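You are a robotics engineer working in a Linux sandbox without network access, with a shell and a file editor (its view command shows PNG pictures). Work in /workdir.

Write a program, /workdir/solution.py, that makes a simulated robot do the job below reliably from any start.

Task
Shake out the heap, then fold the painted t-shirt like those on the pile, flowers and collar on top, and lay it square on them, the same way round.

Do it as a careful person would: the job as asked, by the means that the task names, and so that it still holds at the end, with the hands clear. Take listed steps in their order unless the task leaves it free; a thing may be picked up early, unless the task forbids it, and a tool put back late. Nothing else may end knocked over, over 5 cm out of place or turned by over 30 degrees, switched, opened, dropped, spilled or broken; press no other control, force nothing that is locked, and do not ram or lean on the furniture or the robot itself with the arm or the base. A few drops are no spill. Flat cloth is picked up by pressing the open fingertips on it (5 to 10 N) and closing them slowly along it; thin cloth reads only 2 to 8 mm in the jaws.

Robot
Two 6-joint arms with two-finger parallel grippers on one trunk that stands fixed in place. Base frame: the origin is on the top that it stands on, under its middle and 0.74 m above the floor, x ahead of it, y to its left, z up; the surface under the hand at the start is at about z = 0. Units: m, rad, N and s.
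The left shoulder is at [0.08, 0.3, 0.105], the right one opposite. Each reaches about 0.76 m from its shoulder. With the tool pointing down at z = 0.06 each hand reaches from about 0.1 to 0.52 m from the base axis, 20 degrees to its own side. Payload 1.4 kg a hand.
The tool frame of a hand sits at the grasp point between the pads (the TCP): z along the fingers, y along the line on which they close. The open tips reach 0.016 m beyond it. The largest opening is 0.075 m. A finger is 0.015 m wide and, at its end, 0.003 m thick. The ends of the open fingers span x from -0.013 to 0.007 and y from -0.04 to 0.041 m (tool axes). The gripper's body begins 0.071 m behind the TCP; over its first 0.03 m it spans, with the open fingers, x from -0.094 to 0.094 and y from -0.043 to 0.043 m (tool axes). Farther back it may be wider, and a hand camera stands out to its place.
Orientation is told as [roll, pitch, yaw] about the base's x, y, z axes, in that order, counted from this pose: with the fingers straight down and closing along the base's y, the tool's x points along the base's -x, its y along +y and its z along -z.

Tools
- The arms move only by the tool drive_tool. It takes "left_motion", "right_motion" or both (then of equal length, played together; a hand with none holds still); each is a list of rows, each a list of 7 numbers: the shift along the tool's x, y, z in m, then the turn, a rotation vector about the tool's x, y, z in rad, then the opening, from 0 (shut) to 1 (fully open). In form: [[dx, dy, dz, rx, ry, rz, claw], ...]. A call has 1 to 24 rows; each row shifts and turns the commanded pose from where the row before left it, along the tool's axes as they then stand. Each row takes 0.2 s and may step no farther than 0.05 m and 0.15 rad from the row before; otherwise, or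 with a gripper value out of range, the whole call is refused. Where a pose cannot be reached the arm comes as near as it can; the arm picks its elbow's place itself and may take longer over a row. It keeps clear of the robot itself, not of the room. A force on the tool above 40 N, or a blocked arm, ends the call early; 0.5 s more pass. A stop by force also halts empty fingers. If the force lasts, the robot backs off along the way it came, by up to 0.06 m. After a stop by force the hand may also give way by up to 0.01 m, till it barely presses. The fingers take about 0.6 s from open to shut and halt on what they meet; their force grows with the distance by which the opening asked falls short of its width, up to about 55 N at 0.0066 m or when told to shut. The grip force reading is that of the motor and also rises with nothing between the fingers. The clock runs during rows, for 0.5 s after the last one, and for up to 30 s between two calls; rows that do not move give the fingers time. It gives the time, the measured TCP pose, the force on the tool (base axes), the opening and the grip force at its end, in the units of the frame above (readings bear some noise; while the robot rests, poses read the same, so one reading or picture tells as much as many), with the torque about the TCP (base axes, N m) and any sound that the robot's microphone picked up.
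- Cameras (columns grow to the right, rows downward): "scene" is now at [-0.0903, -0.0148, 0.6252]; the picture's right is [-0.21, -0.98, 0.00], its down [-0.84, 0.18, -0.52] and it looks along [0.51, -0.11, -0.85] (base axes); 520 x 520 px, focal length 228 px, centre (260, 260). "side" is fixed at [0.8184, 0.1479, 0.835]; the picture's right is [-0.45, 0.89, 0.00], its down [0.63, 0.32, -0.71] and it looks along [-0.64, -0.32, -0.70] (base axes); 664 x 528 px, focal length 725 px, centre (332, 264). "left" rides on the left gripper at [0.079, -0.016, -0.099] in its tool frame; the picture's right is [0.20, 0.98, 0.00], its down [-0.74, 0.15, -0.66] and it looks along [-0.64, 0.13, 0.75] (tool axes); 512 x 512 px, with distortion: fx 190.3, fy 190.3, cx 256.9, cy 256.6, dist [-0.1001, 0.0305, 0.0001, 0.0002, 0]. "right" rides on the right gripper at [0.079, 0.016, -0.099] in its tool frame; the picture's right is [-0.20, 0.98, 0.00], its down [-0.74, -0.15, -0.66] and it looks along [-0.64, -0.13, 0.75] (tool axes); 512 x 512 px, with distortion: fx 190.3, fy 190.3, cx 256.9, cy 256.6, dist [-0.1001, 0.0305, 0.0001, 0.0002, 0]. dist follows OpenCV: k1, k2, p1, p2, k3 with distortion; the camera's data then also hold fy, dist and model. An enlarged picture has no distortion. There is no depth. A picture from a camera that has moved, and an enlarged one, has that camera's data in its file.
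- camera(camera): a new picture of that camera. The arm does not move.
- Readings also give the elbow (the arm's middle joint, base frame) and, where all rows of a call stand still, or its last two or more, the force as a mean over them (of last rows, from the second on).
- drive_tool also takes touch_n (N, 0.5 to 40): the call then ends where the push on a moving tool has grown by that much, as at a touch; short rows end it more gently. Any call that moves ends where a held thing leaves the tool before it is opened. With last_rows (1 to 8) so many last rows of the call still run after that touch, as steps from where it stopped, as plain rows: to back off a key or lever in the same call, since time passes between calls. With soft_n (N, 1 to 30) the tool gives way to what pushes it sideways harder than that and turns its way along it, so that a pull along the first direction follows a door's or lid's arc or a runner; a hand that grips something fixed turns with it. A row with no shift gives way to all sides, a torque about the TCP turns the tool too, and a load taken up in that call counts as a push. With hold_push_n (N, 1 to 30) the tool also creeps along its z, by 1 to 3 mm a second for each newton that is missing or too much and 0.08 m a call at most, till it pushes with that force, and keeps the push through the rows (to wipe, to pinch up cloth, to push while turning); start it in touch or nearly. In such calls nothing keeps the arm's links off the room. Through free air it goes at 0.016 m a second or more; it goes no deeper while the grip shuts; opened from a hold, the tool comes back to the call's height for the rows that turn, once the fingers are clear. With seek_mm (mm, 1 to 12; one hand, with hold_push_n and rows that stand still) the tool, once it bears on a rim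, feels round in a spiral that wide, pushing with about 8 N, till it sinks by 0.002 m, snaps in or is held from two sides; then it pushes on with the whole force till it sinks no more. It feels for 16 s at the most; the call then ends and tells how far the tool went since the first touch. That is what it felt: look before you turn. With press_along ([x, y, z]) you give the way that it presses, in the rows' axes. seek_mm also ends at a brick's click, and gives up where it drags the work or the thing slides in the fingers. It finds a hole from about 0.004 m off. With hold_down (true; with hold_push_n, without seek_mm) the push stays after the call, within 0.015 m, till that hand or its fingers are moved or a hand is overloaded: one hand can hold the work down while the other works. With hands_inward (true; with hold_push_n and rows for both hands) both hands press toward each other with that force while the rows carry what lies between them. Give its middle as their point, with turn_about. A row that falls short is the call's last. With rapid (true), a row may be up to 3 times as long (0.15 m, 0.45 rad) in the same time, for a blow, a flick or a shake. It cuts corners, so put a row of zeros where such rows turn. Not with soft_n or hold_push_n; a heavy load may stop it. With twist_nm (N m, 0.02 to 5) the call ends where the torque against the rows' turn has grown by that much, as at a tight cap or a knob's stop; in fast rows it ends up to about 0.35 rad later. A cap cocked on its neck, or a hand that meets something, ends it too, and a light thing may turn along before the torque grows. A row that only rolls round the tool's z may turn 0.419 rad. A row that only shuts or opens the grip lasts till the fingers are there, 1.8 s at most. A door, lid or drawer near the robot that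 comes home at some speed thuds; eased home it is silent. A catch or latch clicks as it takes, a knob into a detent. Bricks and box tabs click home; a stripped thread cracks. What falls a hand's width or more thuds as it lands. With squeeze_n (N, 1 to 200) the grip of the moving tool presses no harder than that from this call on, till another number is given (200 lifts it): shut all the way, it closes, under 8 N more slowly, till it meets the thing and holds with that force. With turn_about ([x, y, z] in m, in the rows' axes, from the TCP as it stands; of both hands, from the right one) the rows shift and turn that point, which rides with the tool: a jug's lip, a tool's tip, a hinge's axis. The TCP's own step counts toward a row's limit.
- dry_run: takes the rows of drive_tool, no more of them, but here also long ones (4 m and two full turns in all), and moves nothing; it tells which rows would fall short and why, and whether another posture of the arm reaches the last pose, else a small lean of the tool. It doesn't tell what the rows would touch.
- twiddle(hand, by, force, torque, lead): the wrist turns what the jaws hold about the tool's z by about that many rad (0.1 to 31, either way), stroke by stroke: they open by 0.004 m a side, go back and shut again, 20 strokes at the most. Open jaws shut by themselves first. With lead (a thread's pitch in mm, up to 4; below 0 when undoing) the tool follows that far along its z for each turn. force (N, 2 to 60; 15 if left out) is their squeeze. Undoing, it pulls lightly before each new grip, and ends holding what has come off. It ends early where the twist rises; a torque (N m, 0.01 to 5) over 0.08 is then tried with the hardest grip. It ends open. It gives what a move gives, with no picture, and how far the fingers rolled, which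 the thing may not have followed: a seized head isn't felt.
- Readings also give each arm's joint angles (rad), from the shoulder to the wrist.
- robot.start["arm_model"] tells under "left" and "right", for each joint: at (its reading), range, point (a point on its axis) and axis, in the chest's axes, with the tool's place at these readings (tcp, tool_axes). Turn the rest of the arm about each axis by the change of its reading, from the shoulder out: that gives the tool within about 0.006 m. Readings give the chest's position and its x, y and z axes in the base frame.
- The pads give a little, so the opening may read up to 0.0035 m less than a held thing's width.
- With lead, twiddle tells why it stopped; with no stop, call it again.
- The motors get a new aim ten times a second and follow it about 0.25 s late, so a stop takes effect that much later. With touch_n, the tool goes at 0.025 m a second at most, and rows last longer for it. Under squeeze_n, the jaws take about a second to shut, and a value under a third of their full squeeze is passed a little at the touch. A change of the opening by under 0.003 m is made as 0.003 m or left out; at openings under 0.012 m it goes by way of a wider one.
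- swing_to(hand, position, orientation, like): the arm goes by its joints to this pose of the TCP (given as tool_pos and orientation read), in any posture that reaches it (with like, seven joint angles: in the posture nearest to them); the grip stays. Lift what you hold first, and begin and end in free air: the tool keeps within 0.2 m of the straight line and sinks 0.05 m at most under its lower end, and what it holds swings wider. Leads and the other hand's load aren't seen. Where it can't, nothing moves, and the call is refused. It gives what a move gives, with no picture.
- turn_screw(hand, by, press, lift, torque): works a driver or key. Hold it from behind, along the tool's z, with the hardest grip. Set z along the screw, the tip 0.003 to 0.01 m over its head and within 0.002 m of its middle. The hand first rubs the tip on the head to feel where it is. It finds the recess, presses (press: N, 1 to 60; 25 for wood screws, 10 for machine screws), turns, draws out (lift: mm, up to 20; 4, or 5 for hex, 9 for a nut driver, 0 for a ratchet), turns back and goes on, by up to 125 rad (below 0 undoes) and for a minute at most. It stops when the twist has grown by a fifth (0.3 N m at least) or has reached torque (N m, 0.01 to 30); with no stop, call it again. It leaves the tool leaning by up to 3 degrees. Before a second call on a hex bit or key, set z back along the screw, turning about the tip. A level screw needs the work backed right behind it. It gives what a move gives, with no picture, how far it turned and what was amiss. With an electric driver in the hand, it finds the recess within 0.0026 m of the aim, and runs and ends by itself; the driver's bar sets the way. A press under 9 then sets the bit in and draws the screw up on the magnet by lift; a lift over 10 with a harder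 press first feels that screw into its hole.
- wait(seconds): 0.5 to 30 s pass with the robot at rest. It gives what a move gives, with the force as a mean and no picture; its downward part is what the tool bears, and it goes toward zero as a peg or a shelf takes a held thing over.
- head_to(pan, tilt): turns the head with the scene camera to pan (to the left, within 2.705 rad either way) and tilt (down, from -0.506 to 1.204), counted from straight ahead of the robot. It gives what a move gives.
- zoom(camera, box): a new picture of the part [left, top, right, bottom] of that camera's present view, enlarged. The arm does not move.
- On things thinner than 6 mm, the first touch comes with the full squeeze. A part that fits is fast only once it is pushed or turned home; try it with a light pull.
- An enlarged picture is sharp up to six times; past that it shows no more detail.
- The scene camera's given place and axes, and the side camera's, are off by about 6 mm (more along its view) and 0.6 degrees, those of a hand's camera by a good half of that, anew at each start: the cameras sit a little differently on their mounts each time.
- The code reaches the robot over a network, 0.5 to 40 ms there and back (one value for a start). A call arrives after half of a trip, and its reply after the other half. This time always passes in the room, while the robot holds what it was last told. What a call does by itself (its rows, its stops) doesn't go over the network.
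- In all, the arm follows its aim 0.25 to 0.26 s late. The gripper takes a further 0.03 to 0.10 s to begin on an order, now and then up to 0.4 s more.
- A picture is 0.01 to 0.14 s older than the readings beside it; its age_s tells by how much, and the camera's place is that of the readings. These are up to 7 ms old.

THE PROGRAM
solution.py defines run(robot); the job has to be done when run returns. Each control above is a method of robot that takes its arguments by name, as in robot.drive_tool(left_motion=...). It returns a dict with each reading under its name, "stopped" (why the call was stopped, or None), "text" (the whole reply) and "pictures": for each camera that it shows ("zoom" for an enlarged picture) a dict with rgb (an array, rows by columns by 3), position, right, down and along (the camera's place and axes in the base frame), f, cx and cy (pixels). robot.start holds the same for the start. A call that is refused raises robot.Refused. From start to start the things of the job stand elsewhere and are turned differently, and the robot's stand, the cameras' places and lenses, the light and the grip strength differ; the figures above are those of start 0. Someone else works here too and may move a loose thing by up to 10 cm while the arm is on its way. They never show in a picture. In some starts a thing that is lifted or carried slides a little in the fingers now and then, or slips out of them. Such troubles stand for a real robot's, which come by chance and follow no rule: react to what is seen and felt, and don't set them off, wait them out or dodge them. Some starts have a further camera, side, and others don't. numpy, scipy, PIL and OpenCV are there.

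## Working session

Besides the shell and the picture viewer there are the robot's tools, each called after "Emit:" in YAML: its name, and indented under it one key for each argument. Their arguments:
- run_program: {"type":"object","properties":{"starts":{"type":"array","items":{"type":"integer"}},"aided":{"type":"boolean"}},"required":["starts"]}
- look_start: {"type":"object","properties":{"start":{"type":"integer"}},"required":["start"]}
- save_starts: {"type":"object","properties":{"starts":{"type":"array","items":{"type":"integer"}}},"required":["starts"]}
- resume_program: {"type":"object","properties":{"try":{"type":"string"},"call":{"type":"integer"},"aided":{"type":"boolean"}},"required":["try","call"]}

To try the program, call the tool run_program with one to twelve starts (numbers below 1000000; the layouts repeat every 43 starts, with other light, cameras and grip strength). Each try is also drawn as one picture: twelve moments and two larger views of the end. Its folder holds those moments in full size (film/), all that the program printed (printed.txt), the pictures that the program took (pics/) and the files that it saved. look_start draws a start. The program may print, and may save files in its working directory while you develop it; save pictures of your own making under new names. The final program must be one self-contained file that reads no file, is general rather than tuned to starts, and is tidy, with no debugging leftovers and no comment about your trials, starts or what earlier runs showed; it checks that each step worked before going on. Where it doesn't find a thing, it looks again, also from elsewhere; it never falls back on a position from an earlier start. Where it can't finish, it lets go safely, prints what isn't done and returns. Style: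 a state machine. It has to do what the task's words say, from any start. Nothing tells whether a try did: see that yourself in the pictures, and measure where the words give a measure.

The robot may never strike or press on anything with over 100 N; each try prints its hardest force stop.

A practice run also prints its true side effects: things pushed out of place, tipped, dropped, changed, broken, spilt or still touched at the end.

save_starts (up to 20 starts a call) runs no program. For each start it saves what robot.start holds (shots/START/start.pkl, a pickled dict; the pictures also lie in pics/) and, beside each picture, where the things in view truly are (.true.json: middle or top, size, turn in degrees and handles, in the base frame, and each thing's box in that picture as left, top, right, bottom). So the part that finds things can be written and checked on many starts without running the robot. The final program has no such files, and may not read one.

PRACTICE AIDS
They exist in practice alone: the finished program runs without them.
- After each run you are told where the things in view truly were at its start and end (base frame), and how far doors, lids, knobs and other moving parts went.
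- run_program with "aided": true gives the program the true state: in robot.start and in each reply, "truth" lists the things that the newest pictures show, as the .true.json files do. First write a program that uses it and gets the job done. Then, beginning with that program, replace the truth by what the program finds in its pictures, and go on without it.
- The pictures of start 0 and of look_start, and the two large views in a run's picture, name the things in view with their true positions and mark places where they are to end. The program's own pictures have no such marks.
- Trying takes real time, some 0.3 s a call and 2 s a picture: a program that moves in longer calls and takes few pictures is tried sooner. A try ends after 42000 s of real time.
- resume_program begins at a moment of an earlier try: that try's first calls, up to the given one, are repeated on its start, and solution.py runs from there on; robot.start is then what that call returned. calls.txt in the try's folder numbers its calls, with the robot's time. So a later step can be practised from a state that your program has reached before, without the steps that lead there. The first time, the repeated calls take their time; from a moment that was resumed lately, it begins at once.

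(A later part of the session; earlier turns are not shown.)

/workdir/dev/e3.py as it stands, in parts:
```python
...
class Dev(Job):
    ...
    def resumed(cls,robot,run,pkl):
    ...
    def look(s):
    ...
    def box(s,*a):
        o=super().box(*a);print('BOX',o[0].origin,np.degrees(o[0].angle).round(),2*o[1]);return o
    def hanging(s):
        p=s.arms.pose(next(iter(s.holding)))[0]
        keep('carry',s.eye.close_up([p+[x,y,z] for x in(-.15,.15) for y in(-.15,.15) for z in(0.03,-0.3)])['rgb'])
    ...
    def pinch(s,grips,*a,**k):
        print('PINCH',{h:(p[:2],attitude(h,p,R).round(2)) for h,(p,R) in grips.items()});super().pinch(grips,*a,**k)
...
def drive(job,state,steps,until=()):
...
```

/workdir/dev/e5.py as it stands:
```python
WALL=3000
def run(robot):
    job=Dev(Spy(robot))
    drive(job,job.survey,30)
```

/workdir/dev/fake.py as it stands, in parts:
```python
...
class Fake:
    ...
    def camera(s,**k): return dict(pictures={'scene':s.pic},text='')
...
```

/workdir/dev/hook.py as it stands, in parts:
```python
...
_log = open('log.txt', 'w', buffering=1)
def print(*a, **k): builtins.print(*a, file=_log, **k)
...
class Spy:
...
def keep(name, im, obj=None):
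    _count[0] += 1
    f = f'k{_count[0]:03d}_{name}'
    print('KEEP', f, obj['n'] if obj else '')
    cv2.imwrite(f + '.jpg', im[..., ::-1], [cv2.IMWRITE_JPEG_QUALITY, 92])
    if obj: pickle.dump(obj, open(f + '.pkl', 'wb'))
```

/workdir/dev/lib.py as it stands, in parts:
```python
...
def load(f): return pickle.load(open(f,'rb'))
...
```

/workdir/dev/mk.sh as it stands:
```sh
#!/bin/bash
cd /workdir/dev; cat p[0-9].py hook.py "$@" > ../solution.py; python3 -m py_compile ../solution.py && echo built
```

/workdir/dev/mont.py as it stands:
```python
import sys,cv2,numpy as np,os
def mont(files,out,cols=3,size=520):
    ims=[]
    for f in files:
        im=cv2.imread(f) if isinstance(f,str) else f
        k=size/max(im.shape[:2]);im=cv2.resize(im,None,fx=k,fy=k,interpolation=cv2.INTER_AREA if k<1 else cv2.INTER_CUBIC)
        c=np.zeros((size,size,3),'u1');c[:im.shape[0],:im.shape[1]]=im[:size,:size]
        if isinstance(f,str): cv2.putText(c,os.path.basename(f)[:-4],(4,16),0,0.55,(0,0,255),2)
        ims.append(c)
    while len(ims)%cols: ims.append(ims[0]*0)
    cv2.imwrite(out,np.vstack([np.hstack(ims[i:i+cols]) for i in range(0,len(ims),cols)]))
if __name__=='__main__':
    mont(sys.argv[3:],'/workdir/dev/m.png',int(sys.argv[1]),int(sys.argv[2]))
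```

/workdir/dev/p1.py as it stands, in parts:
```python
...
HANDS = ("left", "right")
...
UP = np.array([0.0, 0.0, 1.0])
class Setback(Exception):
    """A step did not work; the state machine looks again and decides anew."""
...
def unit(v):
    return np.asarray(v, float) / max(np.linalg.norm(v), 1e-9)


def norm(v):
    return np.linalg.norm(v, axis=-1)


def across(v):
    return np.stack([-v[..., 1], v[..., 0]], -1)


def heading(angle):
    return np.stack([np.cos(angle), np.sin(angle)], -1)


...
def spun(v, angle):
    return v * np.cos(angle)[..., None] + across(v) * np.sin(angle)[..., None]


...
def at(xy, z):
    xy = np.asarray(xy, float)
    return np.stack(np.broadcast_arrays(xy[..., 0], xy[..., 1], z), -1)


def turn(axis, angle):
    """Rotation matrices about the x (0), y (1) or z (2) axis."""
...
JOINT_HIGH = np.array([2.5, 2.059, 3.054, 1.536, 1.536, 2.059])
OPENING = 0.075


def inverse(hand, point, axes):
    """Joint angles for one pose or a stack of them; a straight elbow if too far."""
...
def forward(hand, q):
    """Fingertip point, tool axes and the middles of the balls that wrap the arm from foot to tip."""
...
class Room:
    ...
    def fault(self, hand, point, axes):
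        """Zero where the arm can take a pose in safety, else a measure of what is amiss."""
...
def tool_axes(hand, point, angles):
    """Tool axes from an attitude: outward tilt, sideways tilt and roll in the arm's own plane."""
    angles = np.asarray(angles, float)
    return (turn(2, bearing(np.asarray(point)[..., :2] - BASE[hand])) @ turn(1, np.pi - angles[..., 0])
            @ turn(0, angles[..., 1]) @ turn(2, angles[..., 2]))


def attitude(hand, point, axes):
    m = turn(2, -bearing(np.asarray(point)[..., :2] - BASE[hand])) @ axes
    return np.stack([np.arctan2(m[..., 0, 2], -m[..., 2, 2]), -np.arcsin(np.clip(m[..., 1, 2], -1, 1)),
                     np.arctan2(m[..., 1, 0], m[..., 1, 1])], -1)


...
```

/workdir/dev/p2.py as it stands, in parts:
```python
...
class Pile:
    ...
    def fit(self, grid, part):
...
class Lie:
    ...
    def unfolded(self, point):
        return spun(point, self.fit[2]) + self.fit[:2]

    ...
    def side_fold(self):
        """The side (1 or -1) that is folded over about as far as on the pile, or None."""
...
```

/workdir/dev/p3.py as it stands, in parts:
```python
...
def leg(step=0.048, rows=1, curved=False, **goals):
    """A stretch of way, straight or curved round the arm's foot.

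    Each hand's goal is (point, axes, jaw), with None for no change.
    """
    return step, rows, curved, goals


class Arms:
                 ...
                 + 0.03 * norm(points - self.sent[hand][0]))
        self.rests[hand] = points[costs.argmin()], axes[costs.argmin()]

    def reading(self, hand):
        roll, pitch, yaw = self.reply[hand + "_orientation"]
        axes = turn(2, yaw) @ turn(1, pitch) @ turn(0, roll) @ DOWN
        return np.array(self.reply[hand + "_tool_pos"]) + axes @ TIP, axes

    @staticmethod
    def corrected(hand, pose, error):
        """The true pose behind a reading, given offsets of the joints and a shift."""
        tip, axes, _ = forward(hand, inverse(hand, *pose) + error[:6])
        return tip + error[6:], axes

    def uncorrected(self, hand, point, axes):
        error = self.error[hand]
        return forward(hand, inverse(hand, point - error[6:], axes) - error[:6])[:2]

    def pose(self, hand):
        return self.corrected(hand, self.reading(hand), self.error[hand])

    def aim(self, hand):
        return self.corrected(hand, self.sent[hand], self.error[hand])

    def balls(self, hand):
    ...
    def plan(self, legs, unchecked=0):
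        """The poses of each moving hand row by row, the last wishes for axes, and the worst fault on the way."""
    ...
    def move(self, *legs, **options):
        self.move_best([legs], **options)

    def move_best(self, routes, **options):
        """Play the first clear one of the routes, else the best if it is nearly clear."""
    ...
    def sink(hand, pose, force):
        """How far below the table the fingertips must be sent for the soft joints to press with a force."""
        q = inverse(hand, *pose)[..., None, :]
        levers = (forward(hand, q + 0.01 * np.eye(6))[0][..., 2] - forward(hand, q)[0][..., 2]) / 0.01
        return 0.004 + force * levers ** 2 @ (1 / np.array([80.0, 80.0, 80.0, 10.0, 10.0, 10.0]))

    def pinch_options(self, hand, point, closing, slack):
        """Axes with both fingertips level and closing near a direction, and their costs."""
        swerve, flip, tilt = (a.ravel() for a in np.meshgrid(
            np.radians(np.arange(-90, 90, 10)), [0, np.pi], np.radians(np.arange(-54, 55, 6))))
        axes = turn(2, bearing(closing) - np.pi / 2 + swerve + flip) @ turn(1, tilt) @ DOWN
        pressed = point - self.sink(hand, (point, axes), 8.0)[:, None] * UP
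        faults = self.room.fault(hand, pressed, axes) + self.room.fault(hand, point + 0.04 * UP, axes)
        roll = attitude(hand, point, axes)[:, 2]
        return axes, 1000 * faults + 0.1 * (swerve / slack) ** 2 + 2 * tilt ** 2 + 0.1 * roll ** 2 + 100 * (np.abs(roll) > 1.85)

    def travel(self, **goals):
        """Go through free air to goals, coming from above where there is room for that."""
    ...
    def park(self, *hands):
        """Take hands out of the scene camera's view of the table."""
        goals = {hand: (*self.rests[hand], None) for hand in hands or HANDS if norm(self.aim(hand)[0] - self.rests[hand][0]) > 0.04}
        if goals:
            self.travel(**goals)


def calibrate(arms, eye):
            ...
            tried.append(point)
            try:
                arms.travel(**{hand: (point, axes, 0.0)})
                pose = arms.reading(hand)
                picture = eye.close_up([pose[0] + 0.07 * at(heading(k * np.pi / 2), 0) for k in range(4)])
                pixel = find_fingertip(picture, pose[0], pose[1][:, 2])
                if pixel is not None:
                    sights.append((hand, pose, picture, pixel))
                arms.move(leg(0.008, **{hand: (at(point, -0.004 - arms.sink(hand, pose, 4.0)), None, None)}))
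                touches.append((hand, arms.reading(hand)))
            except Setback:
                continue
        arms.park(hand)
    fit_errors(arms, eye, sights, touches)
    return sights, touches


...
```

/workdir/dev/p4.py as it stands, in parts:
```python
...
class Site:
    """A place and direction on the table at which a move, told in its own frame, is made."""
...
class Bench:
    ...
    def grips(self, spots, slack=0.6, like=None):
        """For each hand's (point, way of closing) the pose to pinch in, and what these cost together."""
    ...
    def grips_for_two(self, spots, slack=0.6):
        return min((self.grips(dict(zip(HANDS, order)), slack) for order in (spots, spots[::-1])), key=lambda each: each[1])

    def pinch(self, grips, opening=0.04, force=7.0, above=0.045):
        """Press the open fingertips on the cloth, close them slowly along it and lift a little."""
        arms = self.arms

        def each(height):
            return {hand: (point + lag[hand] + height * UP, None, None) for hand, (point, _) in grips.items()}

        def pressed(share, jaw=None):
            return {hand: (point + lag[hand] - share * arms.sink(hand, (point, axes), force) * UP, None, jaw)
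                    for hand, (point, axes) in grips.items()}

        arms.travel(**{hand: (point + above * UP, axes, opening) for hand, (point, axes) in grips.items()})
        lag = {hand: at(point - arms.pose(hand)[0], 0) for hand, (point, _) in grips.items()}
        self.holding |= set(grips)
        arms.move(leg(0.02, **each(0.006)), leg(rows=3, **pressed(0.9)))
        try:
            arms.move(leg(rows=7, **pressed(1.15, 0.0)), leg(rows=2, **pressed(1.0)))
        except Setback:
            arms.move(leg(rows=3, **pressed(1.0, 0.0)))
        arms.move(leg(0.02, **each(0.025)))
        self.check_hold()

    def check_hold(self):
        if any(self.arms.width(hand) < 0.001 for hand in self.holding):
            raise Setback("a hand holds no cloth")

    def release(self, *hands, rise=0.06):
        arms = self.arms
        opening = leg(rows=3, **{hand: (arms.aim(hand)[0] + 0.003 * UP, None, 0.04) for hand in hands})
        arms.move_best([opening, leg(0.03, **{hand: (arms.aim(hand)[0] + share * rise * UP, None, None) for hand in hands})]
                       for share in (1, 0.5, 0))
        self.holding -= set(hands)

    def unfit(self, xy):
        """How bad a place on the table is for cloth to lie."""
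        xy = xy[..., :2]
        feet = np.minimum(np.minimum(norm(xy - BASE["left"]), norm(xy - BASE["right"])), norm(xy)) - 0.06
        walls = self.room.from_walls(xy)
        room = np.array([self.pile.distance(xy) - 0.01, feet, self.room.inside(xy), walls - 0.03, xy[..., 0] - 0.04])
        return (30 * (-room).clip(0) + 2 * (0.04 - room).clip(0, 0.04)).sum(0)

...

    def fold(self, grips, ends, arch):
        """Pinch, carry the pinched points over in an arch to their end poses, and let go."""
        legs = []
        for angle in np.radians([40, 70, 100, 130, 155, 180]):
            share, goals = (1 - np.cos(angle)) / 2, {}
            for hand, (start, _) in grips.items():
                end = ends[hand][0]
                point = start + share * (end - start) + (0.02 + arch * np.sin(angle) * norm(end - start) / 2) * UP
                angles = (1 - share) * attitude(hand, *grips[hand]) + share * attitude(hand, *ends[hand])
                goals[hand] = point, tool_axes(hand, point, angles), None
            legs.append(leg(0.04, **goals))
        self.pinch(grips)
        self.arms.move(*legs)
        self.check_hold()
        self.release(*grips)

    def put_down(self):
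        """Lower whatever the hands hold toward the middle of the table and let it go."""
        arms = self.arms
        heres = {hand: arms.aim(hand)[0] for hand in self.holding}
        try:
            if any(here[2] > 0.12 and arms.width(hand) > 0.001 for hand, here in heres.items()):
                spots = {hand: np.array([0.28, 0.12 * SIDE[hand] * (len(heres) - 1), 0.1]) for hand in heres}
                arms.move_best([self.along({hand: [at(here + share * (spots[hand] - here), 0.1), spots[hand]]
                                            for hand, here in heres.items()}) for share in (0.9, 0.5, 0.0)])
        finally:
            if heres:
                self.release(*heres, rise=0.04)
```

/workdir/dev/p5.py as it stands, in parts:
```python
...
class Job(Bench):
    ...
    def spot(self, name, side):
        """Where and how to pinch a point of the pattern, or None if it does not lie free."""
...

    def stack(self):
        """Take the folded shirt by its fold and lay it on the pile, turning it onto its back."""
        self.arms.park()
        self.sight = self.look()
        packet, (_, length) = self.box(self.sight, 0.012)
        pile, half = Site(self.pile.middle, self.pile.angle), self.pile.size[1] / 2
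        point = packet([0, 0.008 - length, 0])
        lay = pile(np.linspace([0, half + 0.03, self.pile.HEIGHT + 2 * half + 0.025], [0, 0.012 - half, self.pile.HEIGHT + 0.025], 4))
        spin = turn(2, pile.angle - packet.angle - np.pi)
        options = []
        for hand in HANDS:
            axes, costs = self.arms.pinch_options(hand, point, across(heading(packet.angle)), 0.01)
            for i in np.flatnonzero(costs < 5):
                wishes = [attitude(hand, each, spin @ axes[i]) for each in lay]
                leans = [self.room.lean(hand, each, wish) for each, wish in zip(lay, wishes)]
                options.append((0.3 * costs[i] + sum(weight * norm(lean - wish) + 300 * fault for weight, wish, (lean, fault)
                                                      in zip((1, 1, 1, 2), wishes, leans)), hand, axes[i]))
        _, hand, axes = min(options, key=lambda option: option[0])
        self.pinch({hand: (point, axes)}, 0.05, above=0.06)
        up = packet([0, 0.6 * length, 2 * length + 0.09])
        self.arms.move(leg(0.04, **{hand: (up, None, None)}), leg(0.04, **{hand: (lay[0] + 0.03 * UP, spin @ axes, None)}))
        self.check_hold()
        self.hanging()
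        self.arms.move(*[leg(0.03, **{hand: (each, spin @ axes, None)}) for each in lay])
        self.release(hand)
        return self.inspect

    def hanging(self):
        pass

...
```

```bash
cd /workdir/dev; python3 - <<'E'
import re
s=open('p3.py').read()
old=s[s.index('    @staticmethod\n    def sink'):s.index('    def pinch_options')]
new='''    @staticmethod
    def pressing(hand, point, axes, force):
        """The pose to send a hand to, so that its soft joints press straight down at a point with a force."""
        q = inverse(hand, point, axes)
        levers = (forward(hand, q[..., None, :] + 0.01 * np.eye(6))[0] - forward(hand, q[..., None, :])[0])[..., 2] / 0.01
        tip, axes, _ = forward(hand, q - force * levers / STIFFNESS)
        return tip - 0.004 * UP, axes

'''
s=s.replace(old,new)
s=s.replace('''        pressed = point - self.sink(hand, (point, axes), 8.0)[:, None] * UP
        faults = self.room.fault(hand, pressed, axes) + self.room.fault(hand, point + 0.04 * UP, axes)
''','''        faults = sum(self.room.fault(hand, *pose) for pose in
                     ((point, axes), self.pressing(hand, point, axes, 8.0), (point + 0.04 * UP, axes)))
''')
s=s.replace('''arms.move(leg(0.008, **{hand: (at(point, -0.004 - arms.sink(hand, pose, 4.0)), None, None)}))''','''arms.move(leg(0.008, **{hand: (*arms.pressing(hand, at(point, -0.004), axes, 4.0), None)}))''')
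open('p3.py','w').write(s)
s=open('p1.py').read()
s=s.replace("OPENING = 0.075\n","STIFFNESS = np.array([80.0, 80.0, 80.0, 10.0, 10.0, 10.0])\nOPENING = 0.075\n")
open('p1.py','w').write(s)
s=open('p4.py').read()
old=s[s.index('        def each(height):'):s.index('        arms.travel(**{hand: (point + above')]
new='''        def each(height):
            return {hand: (point + lag[hand] + height * UP, axes, None) for hand, (point, axes) in grips.items()}

        def pressed(share, jaw=None):
            return {hand: (*arms.pressing(hand, point + lag[hand], axes, share * force), jaw) for hand, (point, axes) in grips.items()}

'''
s=s.replace(old,new)
open('p4.py','w').write(s)
E
cat fake.py
```

```text
"""A kinematic stand-in robot for catching plain programming errors before a real try."""
import pickle,sys,os,numpy as np,cv2
from scipy.spatial.transform import Rotation as Rot
class Fake:
    class Refused(Exception): pass
    def __init__(s,start,pic=None):
        s.start=pickle.load(open(f'/workdir/shots/{start}/start.pkl','rb'));s.start['truth']=__import__('json').load(open(f'/workdir/shots/{start}/pics/000_scene.true.json'))['things'];s.o=dict(s.start);s.pic=pic or s.start['pictures']['scene'];s.t=0;g=sorted(__import__('glob').glob(f'/workdir/runs/*_start{start}/k002_heap.pkl'));s.pic=pickle.load(open(g[0],'rb'))['pic'] if g else s.pic;s.cmd={}
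    def head_to(s,**k): return dict(s.o)
    def wait(s,**k): return dict(s.o)
    def camera(s,**k): return dict(pictures={'scene':s.pic},text='')
    def zoom(s,camera,box):
        k=520/(box[2]-box[0]);p=dict(s.pic)
        p['rgb']=cv2.warpAffine(p['rgb'],np.array([[k,0,-box[0]*k],[0,k,-box[1]*k]]),(520,520));p['f']*=k;p['cx']=(p['cx']-box[0])*k;p['cy']=(p['cy']-box[1])*k
        return dict(pictures={'zoom':p},text='')
    def drive_tool(s,**k):
        D=np.diag([-1.,1,-1]);m=3 if k.get('rapid') else 1
        for h in('left','right'):
            if h+'_motion' not in k: continue
            p=np.array(s.cmd.get(h,s.o[h+'_tool_pos']));R=Rot.from_euler('xyz',s.o[h+'_orientation']).as_matrix()@D
            assert 1<=len(k[h+'_motion'])<=24
            for r in k[h+'_motion']:
                assert np.linalg.norm(r[:3])<=0.05*m and np.linalg.norm(r[3:6])<=0.15*m,r
                p=p+R@r[:3];R=R@Rot.from_rotvec(r[3:6]).as_matrix()
            
            s.cmd[h]=p.copy();p[2]=max(p[2],0.016);s.o[h+'_tool_pos']=p.round(4).tolist();s.o[h+'_orientation']=Rot.from_matrix(R@D).as_euler('xyz').tolist();s.o[h+'_grip_width']=round(max(0.003,r[6]*0.075),4)
            n=len(k[h+'_motion'])
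        s.t+=0.5+0.2*n;s.o['clock']=round(s.t,1)
        return dict(s.o)
if __name__=='__main__':
    st=int(sys.argv[1]);d=f'/tmp/fake_start{st}';os.makedirs(d,exist_ok=True);os.chdir(d)
    for f in os.listdir(d): os.remove(f)
    sys.path.insert(0,'/workdir');import solution
    solution.run(Fake(st))
```

```bash
cd /workdir/dev; python3 - <<'E'
s=open('p5.py').read()
old=s[s.index('    def stack(self):'):s.index('    def hanging(self):')]
new='''    def plan_carry(self, packet, length):
        """The hand and grip for the folded shirt's fold, the legs that take it to the pile, and those that lay it down."""
        pile, half, top = Site(self.pile.middle, self.pile.angle), self.pile.size[1] / 2, self.pile.HEIGHT
        point = packet([0, 0.008 - length, 0])
        lay = pile(np.linspace([0, half + 0.03, top + 2 * half + 0.02], [0, 0.008 - half, top + 0.018], 5))
        pitch, skew = np.mgrid[-1.2:1.21:0.15, -0.6:0.61:0.15].reshape(2, -1)
        swings = turn(2, pile.angle) @ turn(0, pitch) @ turn(1, skew) @ turn(2, np.pi - packet.angle)
        awkward = (pitch - np.linspace(0, 0.9, 5)[:, None]) ** 2 * np.array([0.5, 0.5, 0.5, 1, 1])[:, None] + 6 * skew ** 2
        options = []
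        for hand in HANDS:
            axes, costs = self.arms.pinch_options(hand, point, across(heading(packet.angle)), 0.01)
            for i in np.flatnonzero(costs < 6):
                wishes = swings @ axes[i]
                laying = awkward + 1000 * self.room.fault(hand, lay[:, None] + np.zeros((len(wishes), 3)), wishes + np.zeros((5, 1, 3, 3)))
                options.append((costs[i] + laying.min(1).sum(), hand, axes[i], wishes[laying.argmin(1)]))
        for _, hand, axes, wishes in sorted(options, key=lambda option: option[0])[:8]:
            legs = [leg(0.03, **{hand: (each, wish, None)}) for each, wish in zip(lay, wishes)]
            for rise in (0.04, 0.0):
                carry = [leg(0.035, **{hand: (packet([0, 0.2 * length, 1.4 * length]), axes, None)}),
                         leg(0.035, **{hand: (packet([0, 0.4 * length, 2 * length + 0.05 + rise]), axes, None)}),
                         leg(0.035, curved=True, **{hand: (lay[0] + rise * UP, wishes[0], None)})]
                if self.arms.plan([leg(**{hand: (point + 0.025 * UP, axes, None)}), *carry, *legs], 1)[2] < 0.004:
                    return hand, (point, axes), carry, legs
        raise Setback("there is no way to the pile")

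    def stack(self):
        """Take the folded shirt by its fold and lay it on the pile, turning it onto its back."""
        self.arms.park()
        self.sight = self.look()
        packet, (_, length) = self.box(self.sight, 0.012)
        hand, grip, carry, lay = self.plan_carry(packet, length)
        self.pinch({hand: grip}, 0.05, above=0.06)
        self.arms.move(*carry)
        self.check_hold()
        self.hanging()
        self.arms.move(*lay)
        self.release(hand, onward=-0.03 * across(heading(self.pile.angle)))
        return self.inspect

'''
s=s.replace(old,new)
open('p5.py','w').write(s)
s=open('p4.py').read()
old=s[s.index('    def release(self'):s.index('    def unfit(self')]
new='''    def release(self, *hands, rise=0.06, onward=(0.0, 0.0)):
        """Let go, stroke the pinched edge flat by going on a little, and rise."""
        arms = self.arms

        def each(shift, jaw=None):
            return {hand: (arms.aim(hand)[0] + shift, None, jaw) for hand in hands}

        arms.move_best([leg(rows=3, **each(0.003 * UP, 0.03)), leg(0.02, **each(at(reach * np.array(onward), 0.003))),
                        leg(0.03, **each(at(reach * np.array(onward), share * rise)))]
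                       for reach, share in ((1, 1), (1, 0.5), (0, 1), (0, 0.5), (0, 0)))
        self.holding -= set(hands)

'''
s=s.replace(old,new)
open('p4.py','w').write(s)
E
cat > r.py <<'E'
def run(robot):
    job=Dev.resumed(Spy(robot),'017_start21','k005_stack')
    drive(job,job.stack,2)
E
./mk.sh e3.py r.py
cat > fr.py <<'E'
"""Run the built resume program on the kinematic stand-in, with the picture of the pkl named."""
import sys,os,pickle
from fake import Fake
st=int(sys.argv[1].split('start')[1].split('/')[0]);d=f'/tmp/{sys.argv[2] if len(sys.argv)>2 else "000"}_start{st}';os.makedirs(d,exist_ok=True);os.chdir(d)
for f in os.listdir(d): os.remove(f)
sys.path.insert(0,'/workdir');import solution
k=pickle.load(open(f'/workdir/runs/{sys.argv[1]}.pkl','rb'))
r=Fake(st);r.o=dict(k['arms']['reply']);r.o['truth']=k['truth'];r.start=dict(r.o)
c=pickle.load(open(f'/workdir/runs/{sys.argv[1].split("/")[0]}/cal.pkl','rb'))
r.zoom=lambda **_:dict(pictures={'zoom':k['pic']},text='');r.pic=c['whole']
solution.run(r);solution._log.flush();print(open('log.txt').read())
E
python3 fr.py 017_start21/k005_stack | cut -c1-200
```

```text
builtTraceback (most recent call last):
  File "/workdir/dev/fr.py", line 11, in <module>
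    solution.run(r);solution._log.flush();print(open('log.txt').read())
    ~~~~~~~~~~~~^^^
  File "/workdir/solution.py", line 1510, in run
    drive(job,job.stack,2)
    ~~~~~^^^^^^^^^^^^^^^^^
  File "/workdir/solution.py", line 1507, in drive
    if time.time()-job.robot.t0>WALL and job.state=='judge': break
                                ^^^^
NameError: name 'WALL' is not defined. Did you mean: 'BALLS'?
```

```bash
cd /workdir/dev; echo 'WALL=6000' >> e3.py; sed -i '/^WALL/d' e5.py; cat >> e3.py <<'E'
RUN=int((re.findall(r'(\d+)_start',os.getcwd()) or [0])[-1])
E
./mk.sh e3.py r.py; python3 fr.py 017_start21/k005_stack | cut -c1-200
```

```text
built
STATE stack call 150 t 0 wall 4
TRUTH [[0.184, 0.199, 0.009], [0.138, 0.131, 0.028], [0.216, 0.081, 0.005], [0.202, 0.056, 0.038]] [0.196, 0.161, 0.002] 0.25 0.052
LOOK stack  area 0.038 pile [0.623 0.218] 184
KEEP k001_stack 151
BOX [0.23  0.089] 39.0 [0.182 0.222]
PINCH {'left': (array([0.295, 0.009]), array([-0.  , -0.42, -1.58]))}
  [152 drive_tool wall 0 dt 1.7 t 1.7] L [0.2875, 0.0063, 0.0739] F[-1.2, -0.2, -2.0] w 0.05
  [153 drive_tool wall 0 dt 1.7 t 3.4] L [0.2812, 0.008, 0.016] F[-1.2, -0.2, -2.0] w 0.05
  [154 drive_tool wall 0 dt 2.3 t 5.7] L [0.2804, 0.0085, 0.016] F[-1.2, -0.2, -2.0] w 0.003
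  [155 drive_tool wall 0 dt 1.1 t 6.8] L [0.2884, 0.0034, 0.0389] F[-1.2, -0.2, -2.0] w 0.003
  [156 drive_tool wall 0 dt 5.3 t 12.1] L [0.6213, 0.0906, 0.3306] F[-1.2, -0.2, -2.0] w 0.003
KEEP k002_carry 
  [158 drive_tool wall 0 dt 3.3 t 15.4] L [0.6051, 0.336, 0.0729] F[-1.2, -0.2, -2.0] w 0.003
  [159 drive_tool wall 0 dt 1.9 t 17.3] L [0.601, 0.3654, 0.132] F[-1.2, -0.2, -2.0] w 0.03
STATE inspect call 159 t 17.3 wall 4
  [160 drive_tool wall 0 dt 1.3 t 18.6] L [0.3524, 0.3265, 0.1719] F[-1.2, -0.2, -2.0] w 0.03
FINAL {'name': 'painted t-shirt', 'centre': [0.232, 0.069, 0.017], 'corners': [[0.218, 0.209, 0.009], [0.11, 0.106, 0.016], [0.226, -0.057, 0.021], [0.349, 0.058, 0.009]], 'top_z': 0.052, 'own_corners
  own [array([ 0.439, -0.014,  0.009]), array([0.49 , 0.051, 0.028]), array([0.416, 0.106, 0.005]), array([0.431, 0.13 , 0.038]), array([0.43 , 0.025, 0.002])]
KEEP k003_inspect 161
```

Emit:
resume_program:
  try: "017_start21"
  call: 150
  aided: true

```text
start 21: the program ran to its end; ended at 264 s after 11 calls; force stops 0; side effects: none; picture: runs/018_start21/film.png
truly, at the start (base frame, m): painted t-shirt middle [0.194, 0.111, 0.028], its own corners (two of the hem, then the upper outer ends) [[0.147, 0.065, 0.002], [0.237, 0.048, 0.002], [0.276, 0.061, 0.001], [0.1, 0.112, 0.001]], the middle of its top edge [0.26, 0.188, 0.002], 20% lying open; folded blue t-shirt middle [0.613, 0.212, 0.031], turned -176.0 degrees; folded blue t-shirt middle [0.619, 0.207, 0.01], turned -178.0 degrees
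truly, at the end (base frame, m): painted t-shirt middle [0.619, 0.21, 0.062], its own corners (two of the hem, then the upper outer ends) [[0.651, 0.116, 0.047], [0.563, 0.087, 0.05], [0.605, 0.161, 0.065], [0.593, 0.177, 0.051]], the middle of its top edge [0.641, 0.11, 0.064], 24% lying open; folded blue t-shirt middle [0.617, 0.208, 0.031], turned -176.0 degrees; folded blue t-shirt middle [0.623, 0.204, 0.01], turned -179.0 degrees; teal painted ornament middle [0.522, -0.405, 0.59], turned 180.0 degrees; pink painted ornament middle [0.412, -0.405, 0.56], turned -110.0 degrees
```

```bash
cd /workdir/dev; f=../runs/018_start21; cut -c1-230 $f/log.txt; python3 mont.py 2 600 $f/k002_carry.jpg $f/k003_inspect.jpg
```

```text
STATE stack call 150 t 0 wall 4
TRUTH [[0.184, 0.199, 0.009], [0.138, 0.131, 0.028], [0.216, 0.081, 0.005], [0.202, 0.056, 0.038]] [0.196, 0.161, 0.002] 0.25 0.052
LOOK stack  area 0.038 pile [0.623 0.218] 184
KEEP k001_stack 151
BOX [0.23  0.089] 39.0 [0.183 0.223]
PINCH {'left': (array([0.295, 0.008]), array([ 0.  , -0.42, -1.57]))}
  [152 drive_tool wall 1 dt 247.0 t 247.0] L [0.2882, 0.0016, 0.0816] F[0.2, -0.4, 2.3] w 0.0503
  [153 drive_tool wall 10 dt 1.7 t 248.7] L [0.2859, 0.0033, 0.0221] F[-0.7, -0.2, 10.9] w 0.0503
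  [154 drive_tool wall 25 dt 2.3 t 251.0] L [0.2813, 0.0091, 0.0206] F[-1.2, -0.9, 12.1] w 0.0056
  [155 drive_tool wall 11 dt 1.2 t 252.2] L [0.2839, 0.0063, 0.0368] F[-0.1, 1.0, -1.6] w 0.0052
  [156 drive_tool wall 40 dt 5.4 t 257.6] L [0.6231, 0.0884, 0.3302] F[-7.5, 0.1, -4.3] w 0.0044
KEEP k002_carry 
  [158 drive_tool wall 27 dt 3.4 t 261.0] L [0.6075, 0.3275, 0.0792] F[-1.8, -2.3, 1.1] w 0.0044
  [159 drive_tool wall 15 dt 2.0 t 263.0] L [0.6043, 0.3613, 0.1293] F[7.4, 3.5, 2.0] w 0.0303
STATE inspect call 159 t 263.0 wall 139
  [160 drive_tool wall 1 dt 1.4 t 264.4] L [0.3582, 0.324, 0.1734] F[0.8, -0.4, 1.8] w 0.0303
FINAL {'name': 'painted t-shirt', 'centre': [0.619, 0.21, 0.062], 'corners': [[0.689, 0.308, 0.047], [0.533, 0.288, 0.057], [0.554, 0.089, 0.045], [0.697, 0.111, 0.056]], 'top_z': 0.097, 'own_corners': [[0.651, 0.116, 0.047], [0.5
  own [array([-0.021,  0.104,  0.047]), array([0.069, 0.126, 0.05 ]), array([0.022, 0.056, 0.065]), array([0.033, 0.039, 0.051]), array([-0.01 ,  0.109,  0.064])]
KEEP k003_inspect 161
```

View /workdir/dev/m.png

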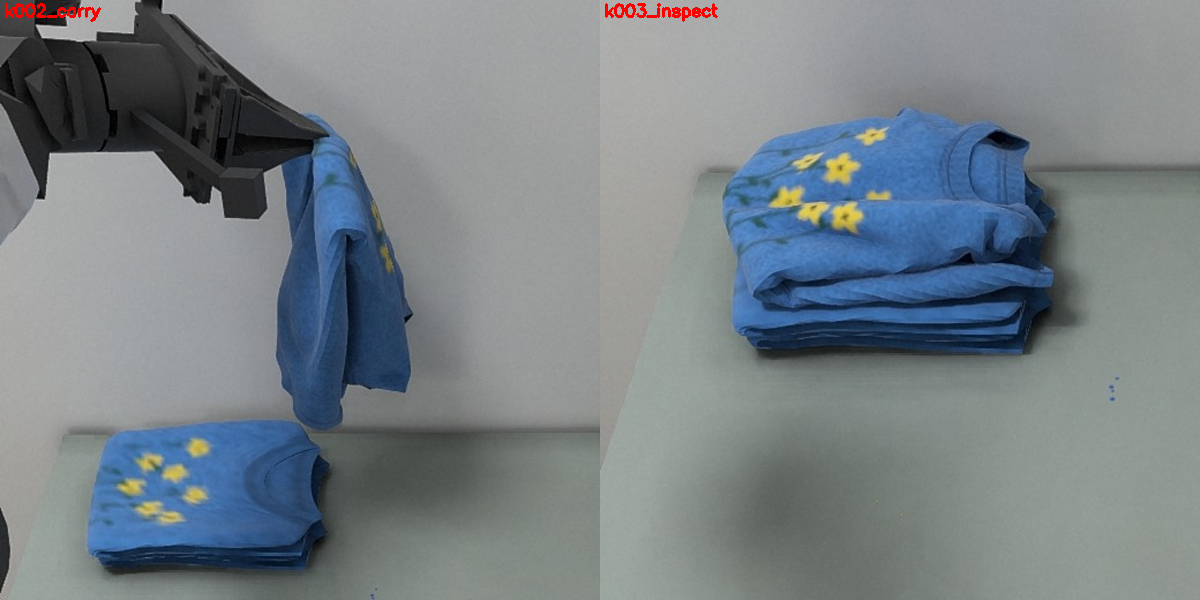

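View /workdir/runs/018_start21/film.png

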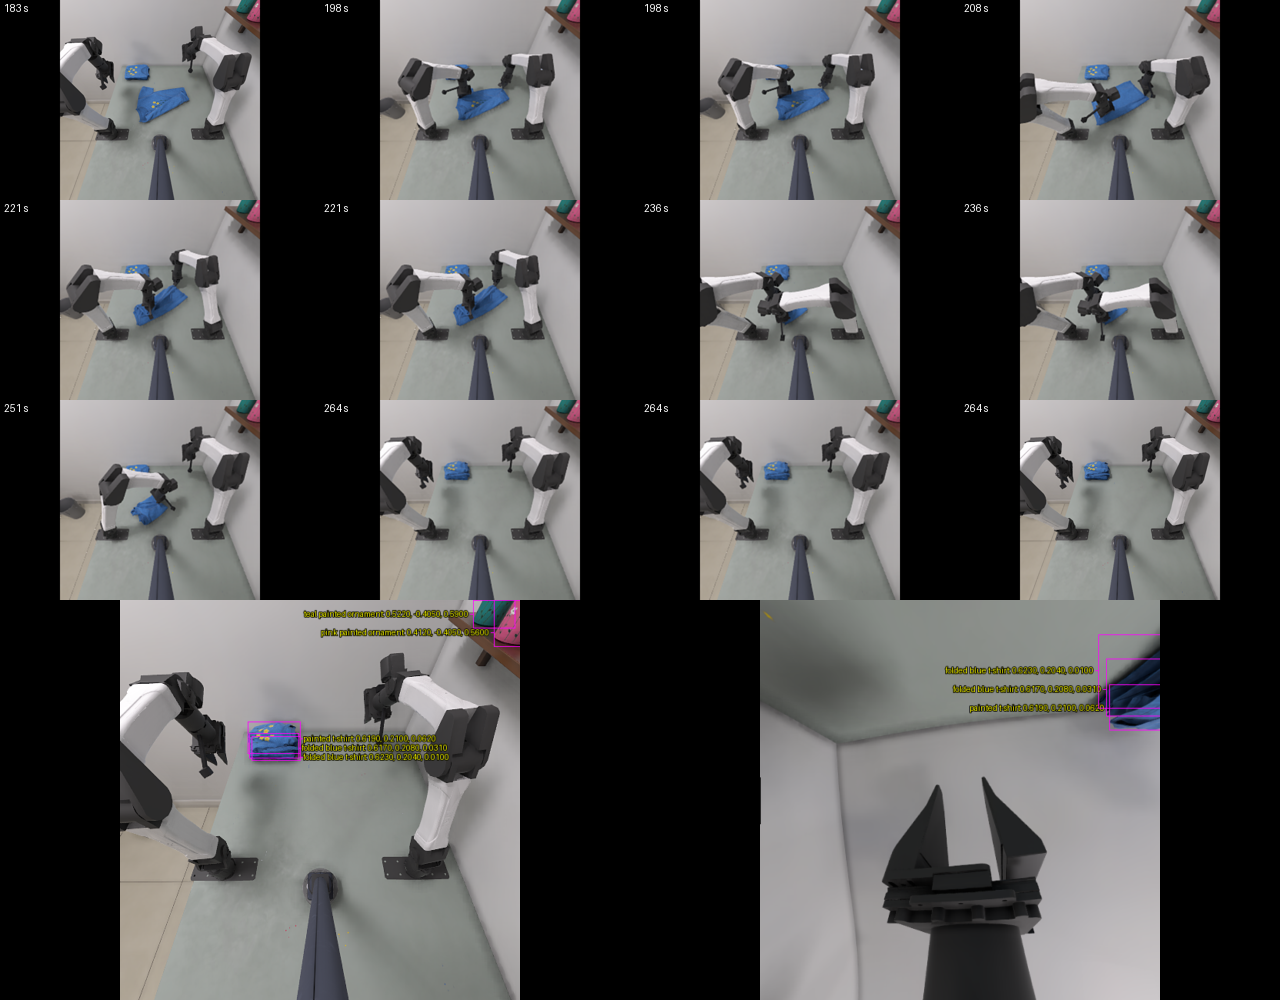

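```bash
cd /workdir/dev; python3 - <<'E'
s=open('p4.py').read()
old=s[s.index('    def fold(self'):s.index('    def put_down')]
new='''    def fold(self, grips, ends, arch, opening=0.04):
        """Pinch, carry the pinched points over in an arch to their end poses, and let go."""
        onward = unit(sum(ends[hand][0] - grips[hand][0] for hand in grips)[:2])

        def route(pitch):
            legs = []
            for angle in np.radians([40, 70, 100, 130, 155, 180]):
                share, goals = (1 - np.cos(angle)) / 2, {}
                for hand, (start, _) in grips.items():
                    end = ends[hand][0]
                    point = start + share * (end - start) + (0.018 + arch * np.sin(angle) * norm(end - start) / 2) * UP
                    angles = (1 - share) * attitude(hand, *grips[hand]) + share * attitude(hand, *ends[hand])
                    leaning = Rotation.from_rotvec(pitch * share * at(across(onward), 0)).as_matrix()
                    goals[hand] = point, leaning @ tool_axes(hand, point, angles), None
                legs.append(leg(0.035, **goals))
            return legs

        self.pinch(grips, opening)
        self.arms.move_best(route(pitch) for pitch in (0.8, 0.4, 0.0))
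        self.check_hold()
        self.release(*grips, onward=0.025 * onward)

'''
s=s.replace(old,new)
open('p4.py','w').write(s)
E
cat > r.py <<'E'
class X(Dev):
    def release(s,*hands,**k):
        for h in hands: keep('cam_'+h,s.robot.camera(camera=h)['pictures'][h]['rgb'][150:450,100:400])
        super().release(*hands,**k)
    def frame(s):
        lie=s.lie;side=-lie.side_fold()
        return lambda x,y: at(lie.unfolded(np.array([side*x,y])),0), spun(np.array([side,0.]),lie.fit[2]), spun(np.array([0,1.]),lie.fit[2]),side
    def edge(s,p,out):
        r=s.sight.rim;d=r-p[:2];k=(np.abs(d@across(out))+0.2*np.abs(d@out)).argmin();return at(r[k],0)
    def fold_side(s):
        P,out,up,side=s.frame();s.collar=up;s.folded_once=False
        tip=min(s.sight.corners,key=lambda c:norm(c[0]-P(0.16,-0.43)[:2]))[0]
        hem=s.edge(at(tip+0.018*up,0),out)-at(0.008*out,0)
        line=P(s.FOLD,0)[:2]@out
        mirror=lambda p:p+at(2*(line-p[:2]@out)*out,0)
        if V==1:
            cuff=s.spot('cuff',side)
            grips,cost=s.grips_for_two([(hem,out),cuff])
            ends={}
            for h,(p,R) in grips.items():
                ends[h]=(mirror(p)+at(-0.005*up,0) if norm(p-hem)<0.01 else mirror(P(0.235,-0.095)),R[:2,1])
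            ends,more=s.grips(ends,like=grips);print('COST',cost,more)
            s.fold(grips,ends,0.85,0.036)
        if V==2:
            a=unit(P(0.225,-0.14)-P(0.14,-0.09))[:2]
            cuff=s.edge(P(0.235,-0.125),a)-at(0.008*a,0)
            g,cost=min((s.grips({h:(cuff,a)}) for h in HANDS),key=lambda e:e[1])
            ends,more=s.grips({h:(P(0.07,-0.125),R[:2,1]) for h,(p,R) in g.items()},like=g);print('COST',cost,more)
            s.fold(g,ends,0.8,0.036);s.arms.park();s.sight=s.look()
            top=s.edge(P(0.15,-0.06),out)-at(0.008*out,0)
            grips,cost=s.grips_for_two([(hem,out),(top,out)])
            ends,more=s.grips({h:(mirror(p)+at((-0.005 if norm(p-hem)<0.01 else 0.015)*up,0),R[:2,1]) for h,(p,R) in grips.items()},like=grips);print('COST',cost,more)
            s.fold(grips,ends,0.8,0.036)
        s.arms.park();s.look()
V={19:1,20:2}.get(RUN,1)
def run(robot):
    job=X.resumed(Spy(robot),'017_start21','k003_judge')
    drive(job,job.judge,2)
E
./mk.sh e3.py r.py; python3 fr.py 017_start21/k003_judge 019| cut -c1-200;python3 fr.py 017_start21/k003_judge 020| cut -c1-200
```

```text
built
STATE judge call 134 t 0 wall 3
TRUTH [[0.498, -0.098, 0.002], [0.362, -0.197, 0.016], [0.191, 0.095, 0.005], [0.403, 0.218, 0.001]] [0.172, 0.173, 0.002] 0.73 0.029
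LOOK judge 3.7 area 0.11 pile [0.623 0.218] 184
KEEP k001_judge 135
STATE fold_side call 135 t 0 wall 4
COST 0.3983898235727701 0.21130159357338396
PINCH {'left': (array([0.417, 0.218]), array([ 0. , -0. , -0.6])), 'right': (array([ 0.517, -0.072]), array([0.19, 0.25, 0.9 ]))}
  [136 drive_tool wall 0 dt 1.5 t 1.5] L [0.419, 0.2102, 0.0639] F[0.2, 0.2, -0.3] w 0.036 R [0.5179, -0.0723, 0.0622] F[1.3, 0.7, 1.6] w 0.036
  [137 drive_tool wall 0 dt 1.5 t 3.0] L [0.4166, 0.2158, 0.016] F[0.2, 0.2, -0.3] w 0.036 R [0.5044, -0.0809, 0.016] F[1.3, 0.7, 1.6] w 0.036
  [138 drive_tool wall 0 dt 2.3 t 5.3] L [0.4164, 0.2161, 0.016] F[0.2, 0.2, -0.3] w 0.003 R [0.503, -0.0814, 0.016] F[1.3, 0.7, 1.6] w 0.003
  [139 drive_tool wall 0 dt 1.1 t 6.4] L [0.4176, 0.213, 0.0439] F[0.2, 0.2, -0.3] w 0.003 R [0.5157, -0.0762, 0.0422] F[1.3, 0.7, 1.6] w 0.003
  [140 drive_tool wall 0 dt 3.1 t 9.5] L [0.1727, 0.0737, 0.0352] F[0.2, 0.2, -0.3] w 0.003 R [0.4284, -0.1419, 0.031] F[1.3, 0.7, 1.6] w 0.003
Traceback (most recent call last):
  File "/workdir/solution.py", line 1508, in drive
    try: state=state()
               ~~~~~^^
  File "/workdir/solution.py", line 1538, in fold_side
    s.fold(grips,ends,0.85,0.036)
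    ~~~~~~^^^^^^^^^^^^^^^^^^^^^^^
  File "/workdir/solution.py", line 1112, in fold
    self.release(*grips, onward=0.025 * onward)
    ~~~~~~~~~~~~^^^^^^^^^^^^^^^^^^^^^^^^^^^^^^^
  File "/workdir/solution.py", line 1518, in release
    for h in hands: keep('cam_'+h,s.robot.camera(camera=h)['pictures'][h]['rgb'][150:450,100:400])
                                  ~~~~~~~~~~~~~~~~~~~~~~~~~~~~~~~~~~~~^^^
KeyError: 'left'


STATE judge call 134 t 0 wall 3
TRUTH [[0.498, -0.098, 0.002], [0.362, -0.197, 0.016], [0.191, 0.095, 0.005], [0.403, 0.218, 0.001]] [0.172, 0.173, 0.002] 0.73 0.029
LOOK judge 3.7 area 0.11 pile [0.623 0.218] 184
KEEP k001_judge 135
STATE fold_side call 135 t 0 wall 4
COST 0.12135602525057741 0.02079598241346036
PINCH {'left': (array([0.424, 0.214]), array([ 0.  , -0.  ,  0.94]))}
  [136 drive_tool wall 0 dt 1.9 t 1.9] L [0.4242, 0.204, 0.0621] F[0.2, 0.2, -0.3] w 0.036
  [137 drive_tool wall 0 dt 1.5 t 3.4] L [0.4187, 0.2046, 0.016] F[0.2, 0.2, -0.3] w 0.036
  [138 drive_tool wall 0 dt 2.3 t 5.7] L [0.4182, 0.2044, 0.016] F[0.2, 0.2, -0.3] w 0.003
  [139 drive_tool wall 0 dt 1.1 t 6.8] L [0.4229, 0.2069, 0.0421] F[0.2, 0.2, -0.3] w 0.003
  [140 drive_tool wall 0 dt 2.5 t 9.3] L [0.2865, 0.1108, 0.0281] F[0.2, 0.2, -0.3] w 0.003
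Traceback (most recent call last):
  File "/workdir/solution.py", line 1508, in drive
    try: state=state()
               ~~~~~^^
  File "/workdir/solution.py", line 1544, in fold_side
    s.fold(g,ends,0.8,0.036);s.arms.park();s.sight=s.look()
    ~~~~~~^^^^^^^^^^^^^^^^^^
  File "/workdir/solution.py", line 1112, in fold
    self.release(*grips, onward=0.025 * onward)
    ~~~~~~~~~~~~^^^^^^^^^^^^^^^^^^^^^^^^^^^^^^^
  File "/workdir/solution.py", line 1518, in release
    for h in hands: keep('cam_'+h,s.robot.camera(camera=h)['pictures'][h]['rgb'][150:450,100:400])
                                  ~~~~~~~~~~~~~~~~~~~~~~~~~~~~~~~~~~~~^^^
KeyError: 'left'
```

```bash
cd /workdir/dev; sed -i "s/return dict(pictures={'scene':s.pic},text='')/return dict(pictures={k['camera']:s.pic},text='')/" fake.py; python3 fr.py 017_start21/k003_judge 020| cut -c1-200 | grep -v '^  \['
```

```text
STATE judge call 134 t 0 wall 3
TRUTH [[0.498, -0.098, 0.002], [0.362, -0.197, 0.016], [0.191, 0.095, 0.005], [0.403, 0.218, 0.001]] [0.172, 0.173, 0.002] 0.73 0.029
LOOK judge 3.7 area 0.11 pile [0.623 0.218] 184
KEEP k001_judge 135
STATE fold_side call 135 t 0 wall 4
COST 0.12135602525057741 0.02079598241346036
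PINCH {'left': (array([0.424, 0.214]), array([ 0.  , -0.  ,  0.94]))}
KEEP k002_cam_left 
TRUTH [[0.498, -0.098, 0.002], [0.362, -0.197, 0.016], [0.191, 0.095, 0.005], [0.403, 0.218, 0.001]] [0.172, 0.173, 0.002] 0.73 0.029
LOOK fold_side  area 0.11 pile [0.623 0.218] 184
KEEP k003_fold_side 144
COST 0.3948275044461085 0.05847073822724029
PINCH {'left': (array([0.339, 0.23 ]), array([ 0.  , -0.  ,  0.56])), 'right': (array([ 0.517, -0.072]), array([0.19, 0.25, 0.9 ]))}
KEEP k004_cam_left 
KEEP k005_cam_right 
TRUTH [[0.498, -0.098, 0.002], [0.362, -0.197, 0.016], [0.191, 0.095, 0.005], [0.403, 0.218, 0.001]] [0.172, 0.173, 0.002] 0.73 0.029
LOOK fold_side  area 0.11 pile [0.623 0.218] 184
KEEP k006_fold_side 154
```

Emit:
resume_program:
  try: "017_start21"
  call: 134
  aided: true

```text
start 21: the program ran to its end; ended at 244 s after 11 calls; force stops 0; side effects: none; picture: runs/019_start21/film.png
truly, at the start (base frame, m): painted t-shirt middle [0.194, 0.111, 0.028], its own corners (two of the hem, then the upper outer ends) [[0.147, 0.065, 0.002], [0.237, 0.048, 0.002], [0.276, 0.061, 0.001], [0.1, 0.112, 0.001]], the middle of its top edge [0.26, 0.188, 0.002], 20% lying open; folded blue t-shirt middle [0.613, 0.212, 0.031], turned -176.0 degrees; folded blue t-shirt middle [0.619, 0.207, 0.01], turned -178.0 degrees
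truly, at the end (base frame, m): painted t-shirt middle [0.261, 0.004, 0.011], its own corners (two of the hem, then the upper outer ends) [[0.422, -0.144, 0.013], [0.372, -0.191, 0.016], [0.192, 0.093, 0.005], [0.172, 0.079, 0.036]], the middle of its top edge [0.173, 0.171, 0.002], 45% lying open; folded blue t-shirt middle [0.617, 0.208, 0.031], turned -176.0 degrees; folded blue t-shirt middle [0.623, 0.204, 0.01], turned -179.0 degrees; teal painted ornament middle [0.522, -0.405, 0.59], turned 180.0 degrees; pink painted ornament middle [0.412, -0.405, 0.56], turned -110.0 degrees
```

Emit:
resume_program:
  try: "017_start21"
  call: 134
  aided: true

```text
start 21: the program ran to its end; ended at 236 s after 14 calls; force stops 0; side effects: painted tee is still touched; picture: runs/020_start21/film.png
truly, at the start (base frame, m): painted t-shirt middle [0.194, 0.111, 0.028], its own corners (two of the hem, then the upper outer ends) [[0.147, 0.065, 0.002], [0.237, 0.048, 0.002], [0.276, 0.061, 0.001], [0.1, 0.112, 0.001]], the middle of its top edge [0.26, 0.188, 0.002], 20% lying open; folded blue t-shirt middle [0.613, 0.212, 0.031], turned -176.0 degrees; folded blue t-shirt middle [0.619, 0.207, 0.01], turned -178.0 degrees
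truly, at the end (base frame, m): painted t-shirt middle [0.294, 0.027, 0.008], its own corners (two of the hem, then the upper outer ends) [[0.509, -0.084, 0.01], [0.37, -0.191, 0.016], [0.196, 0.098, 0.005], [0.309, 0.132, 0.026]], the middle of its top edge [0.176, 0.18, 0.002], 67% lying open; folded blue t-shirt middle [0.617, 0.208, 0.031], turned -176.0 degrees; folded blue t-shirt middle [0.623, 0.204, 0.01], turned -179.0 degrees
```

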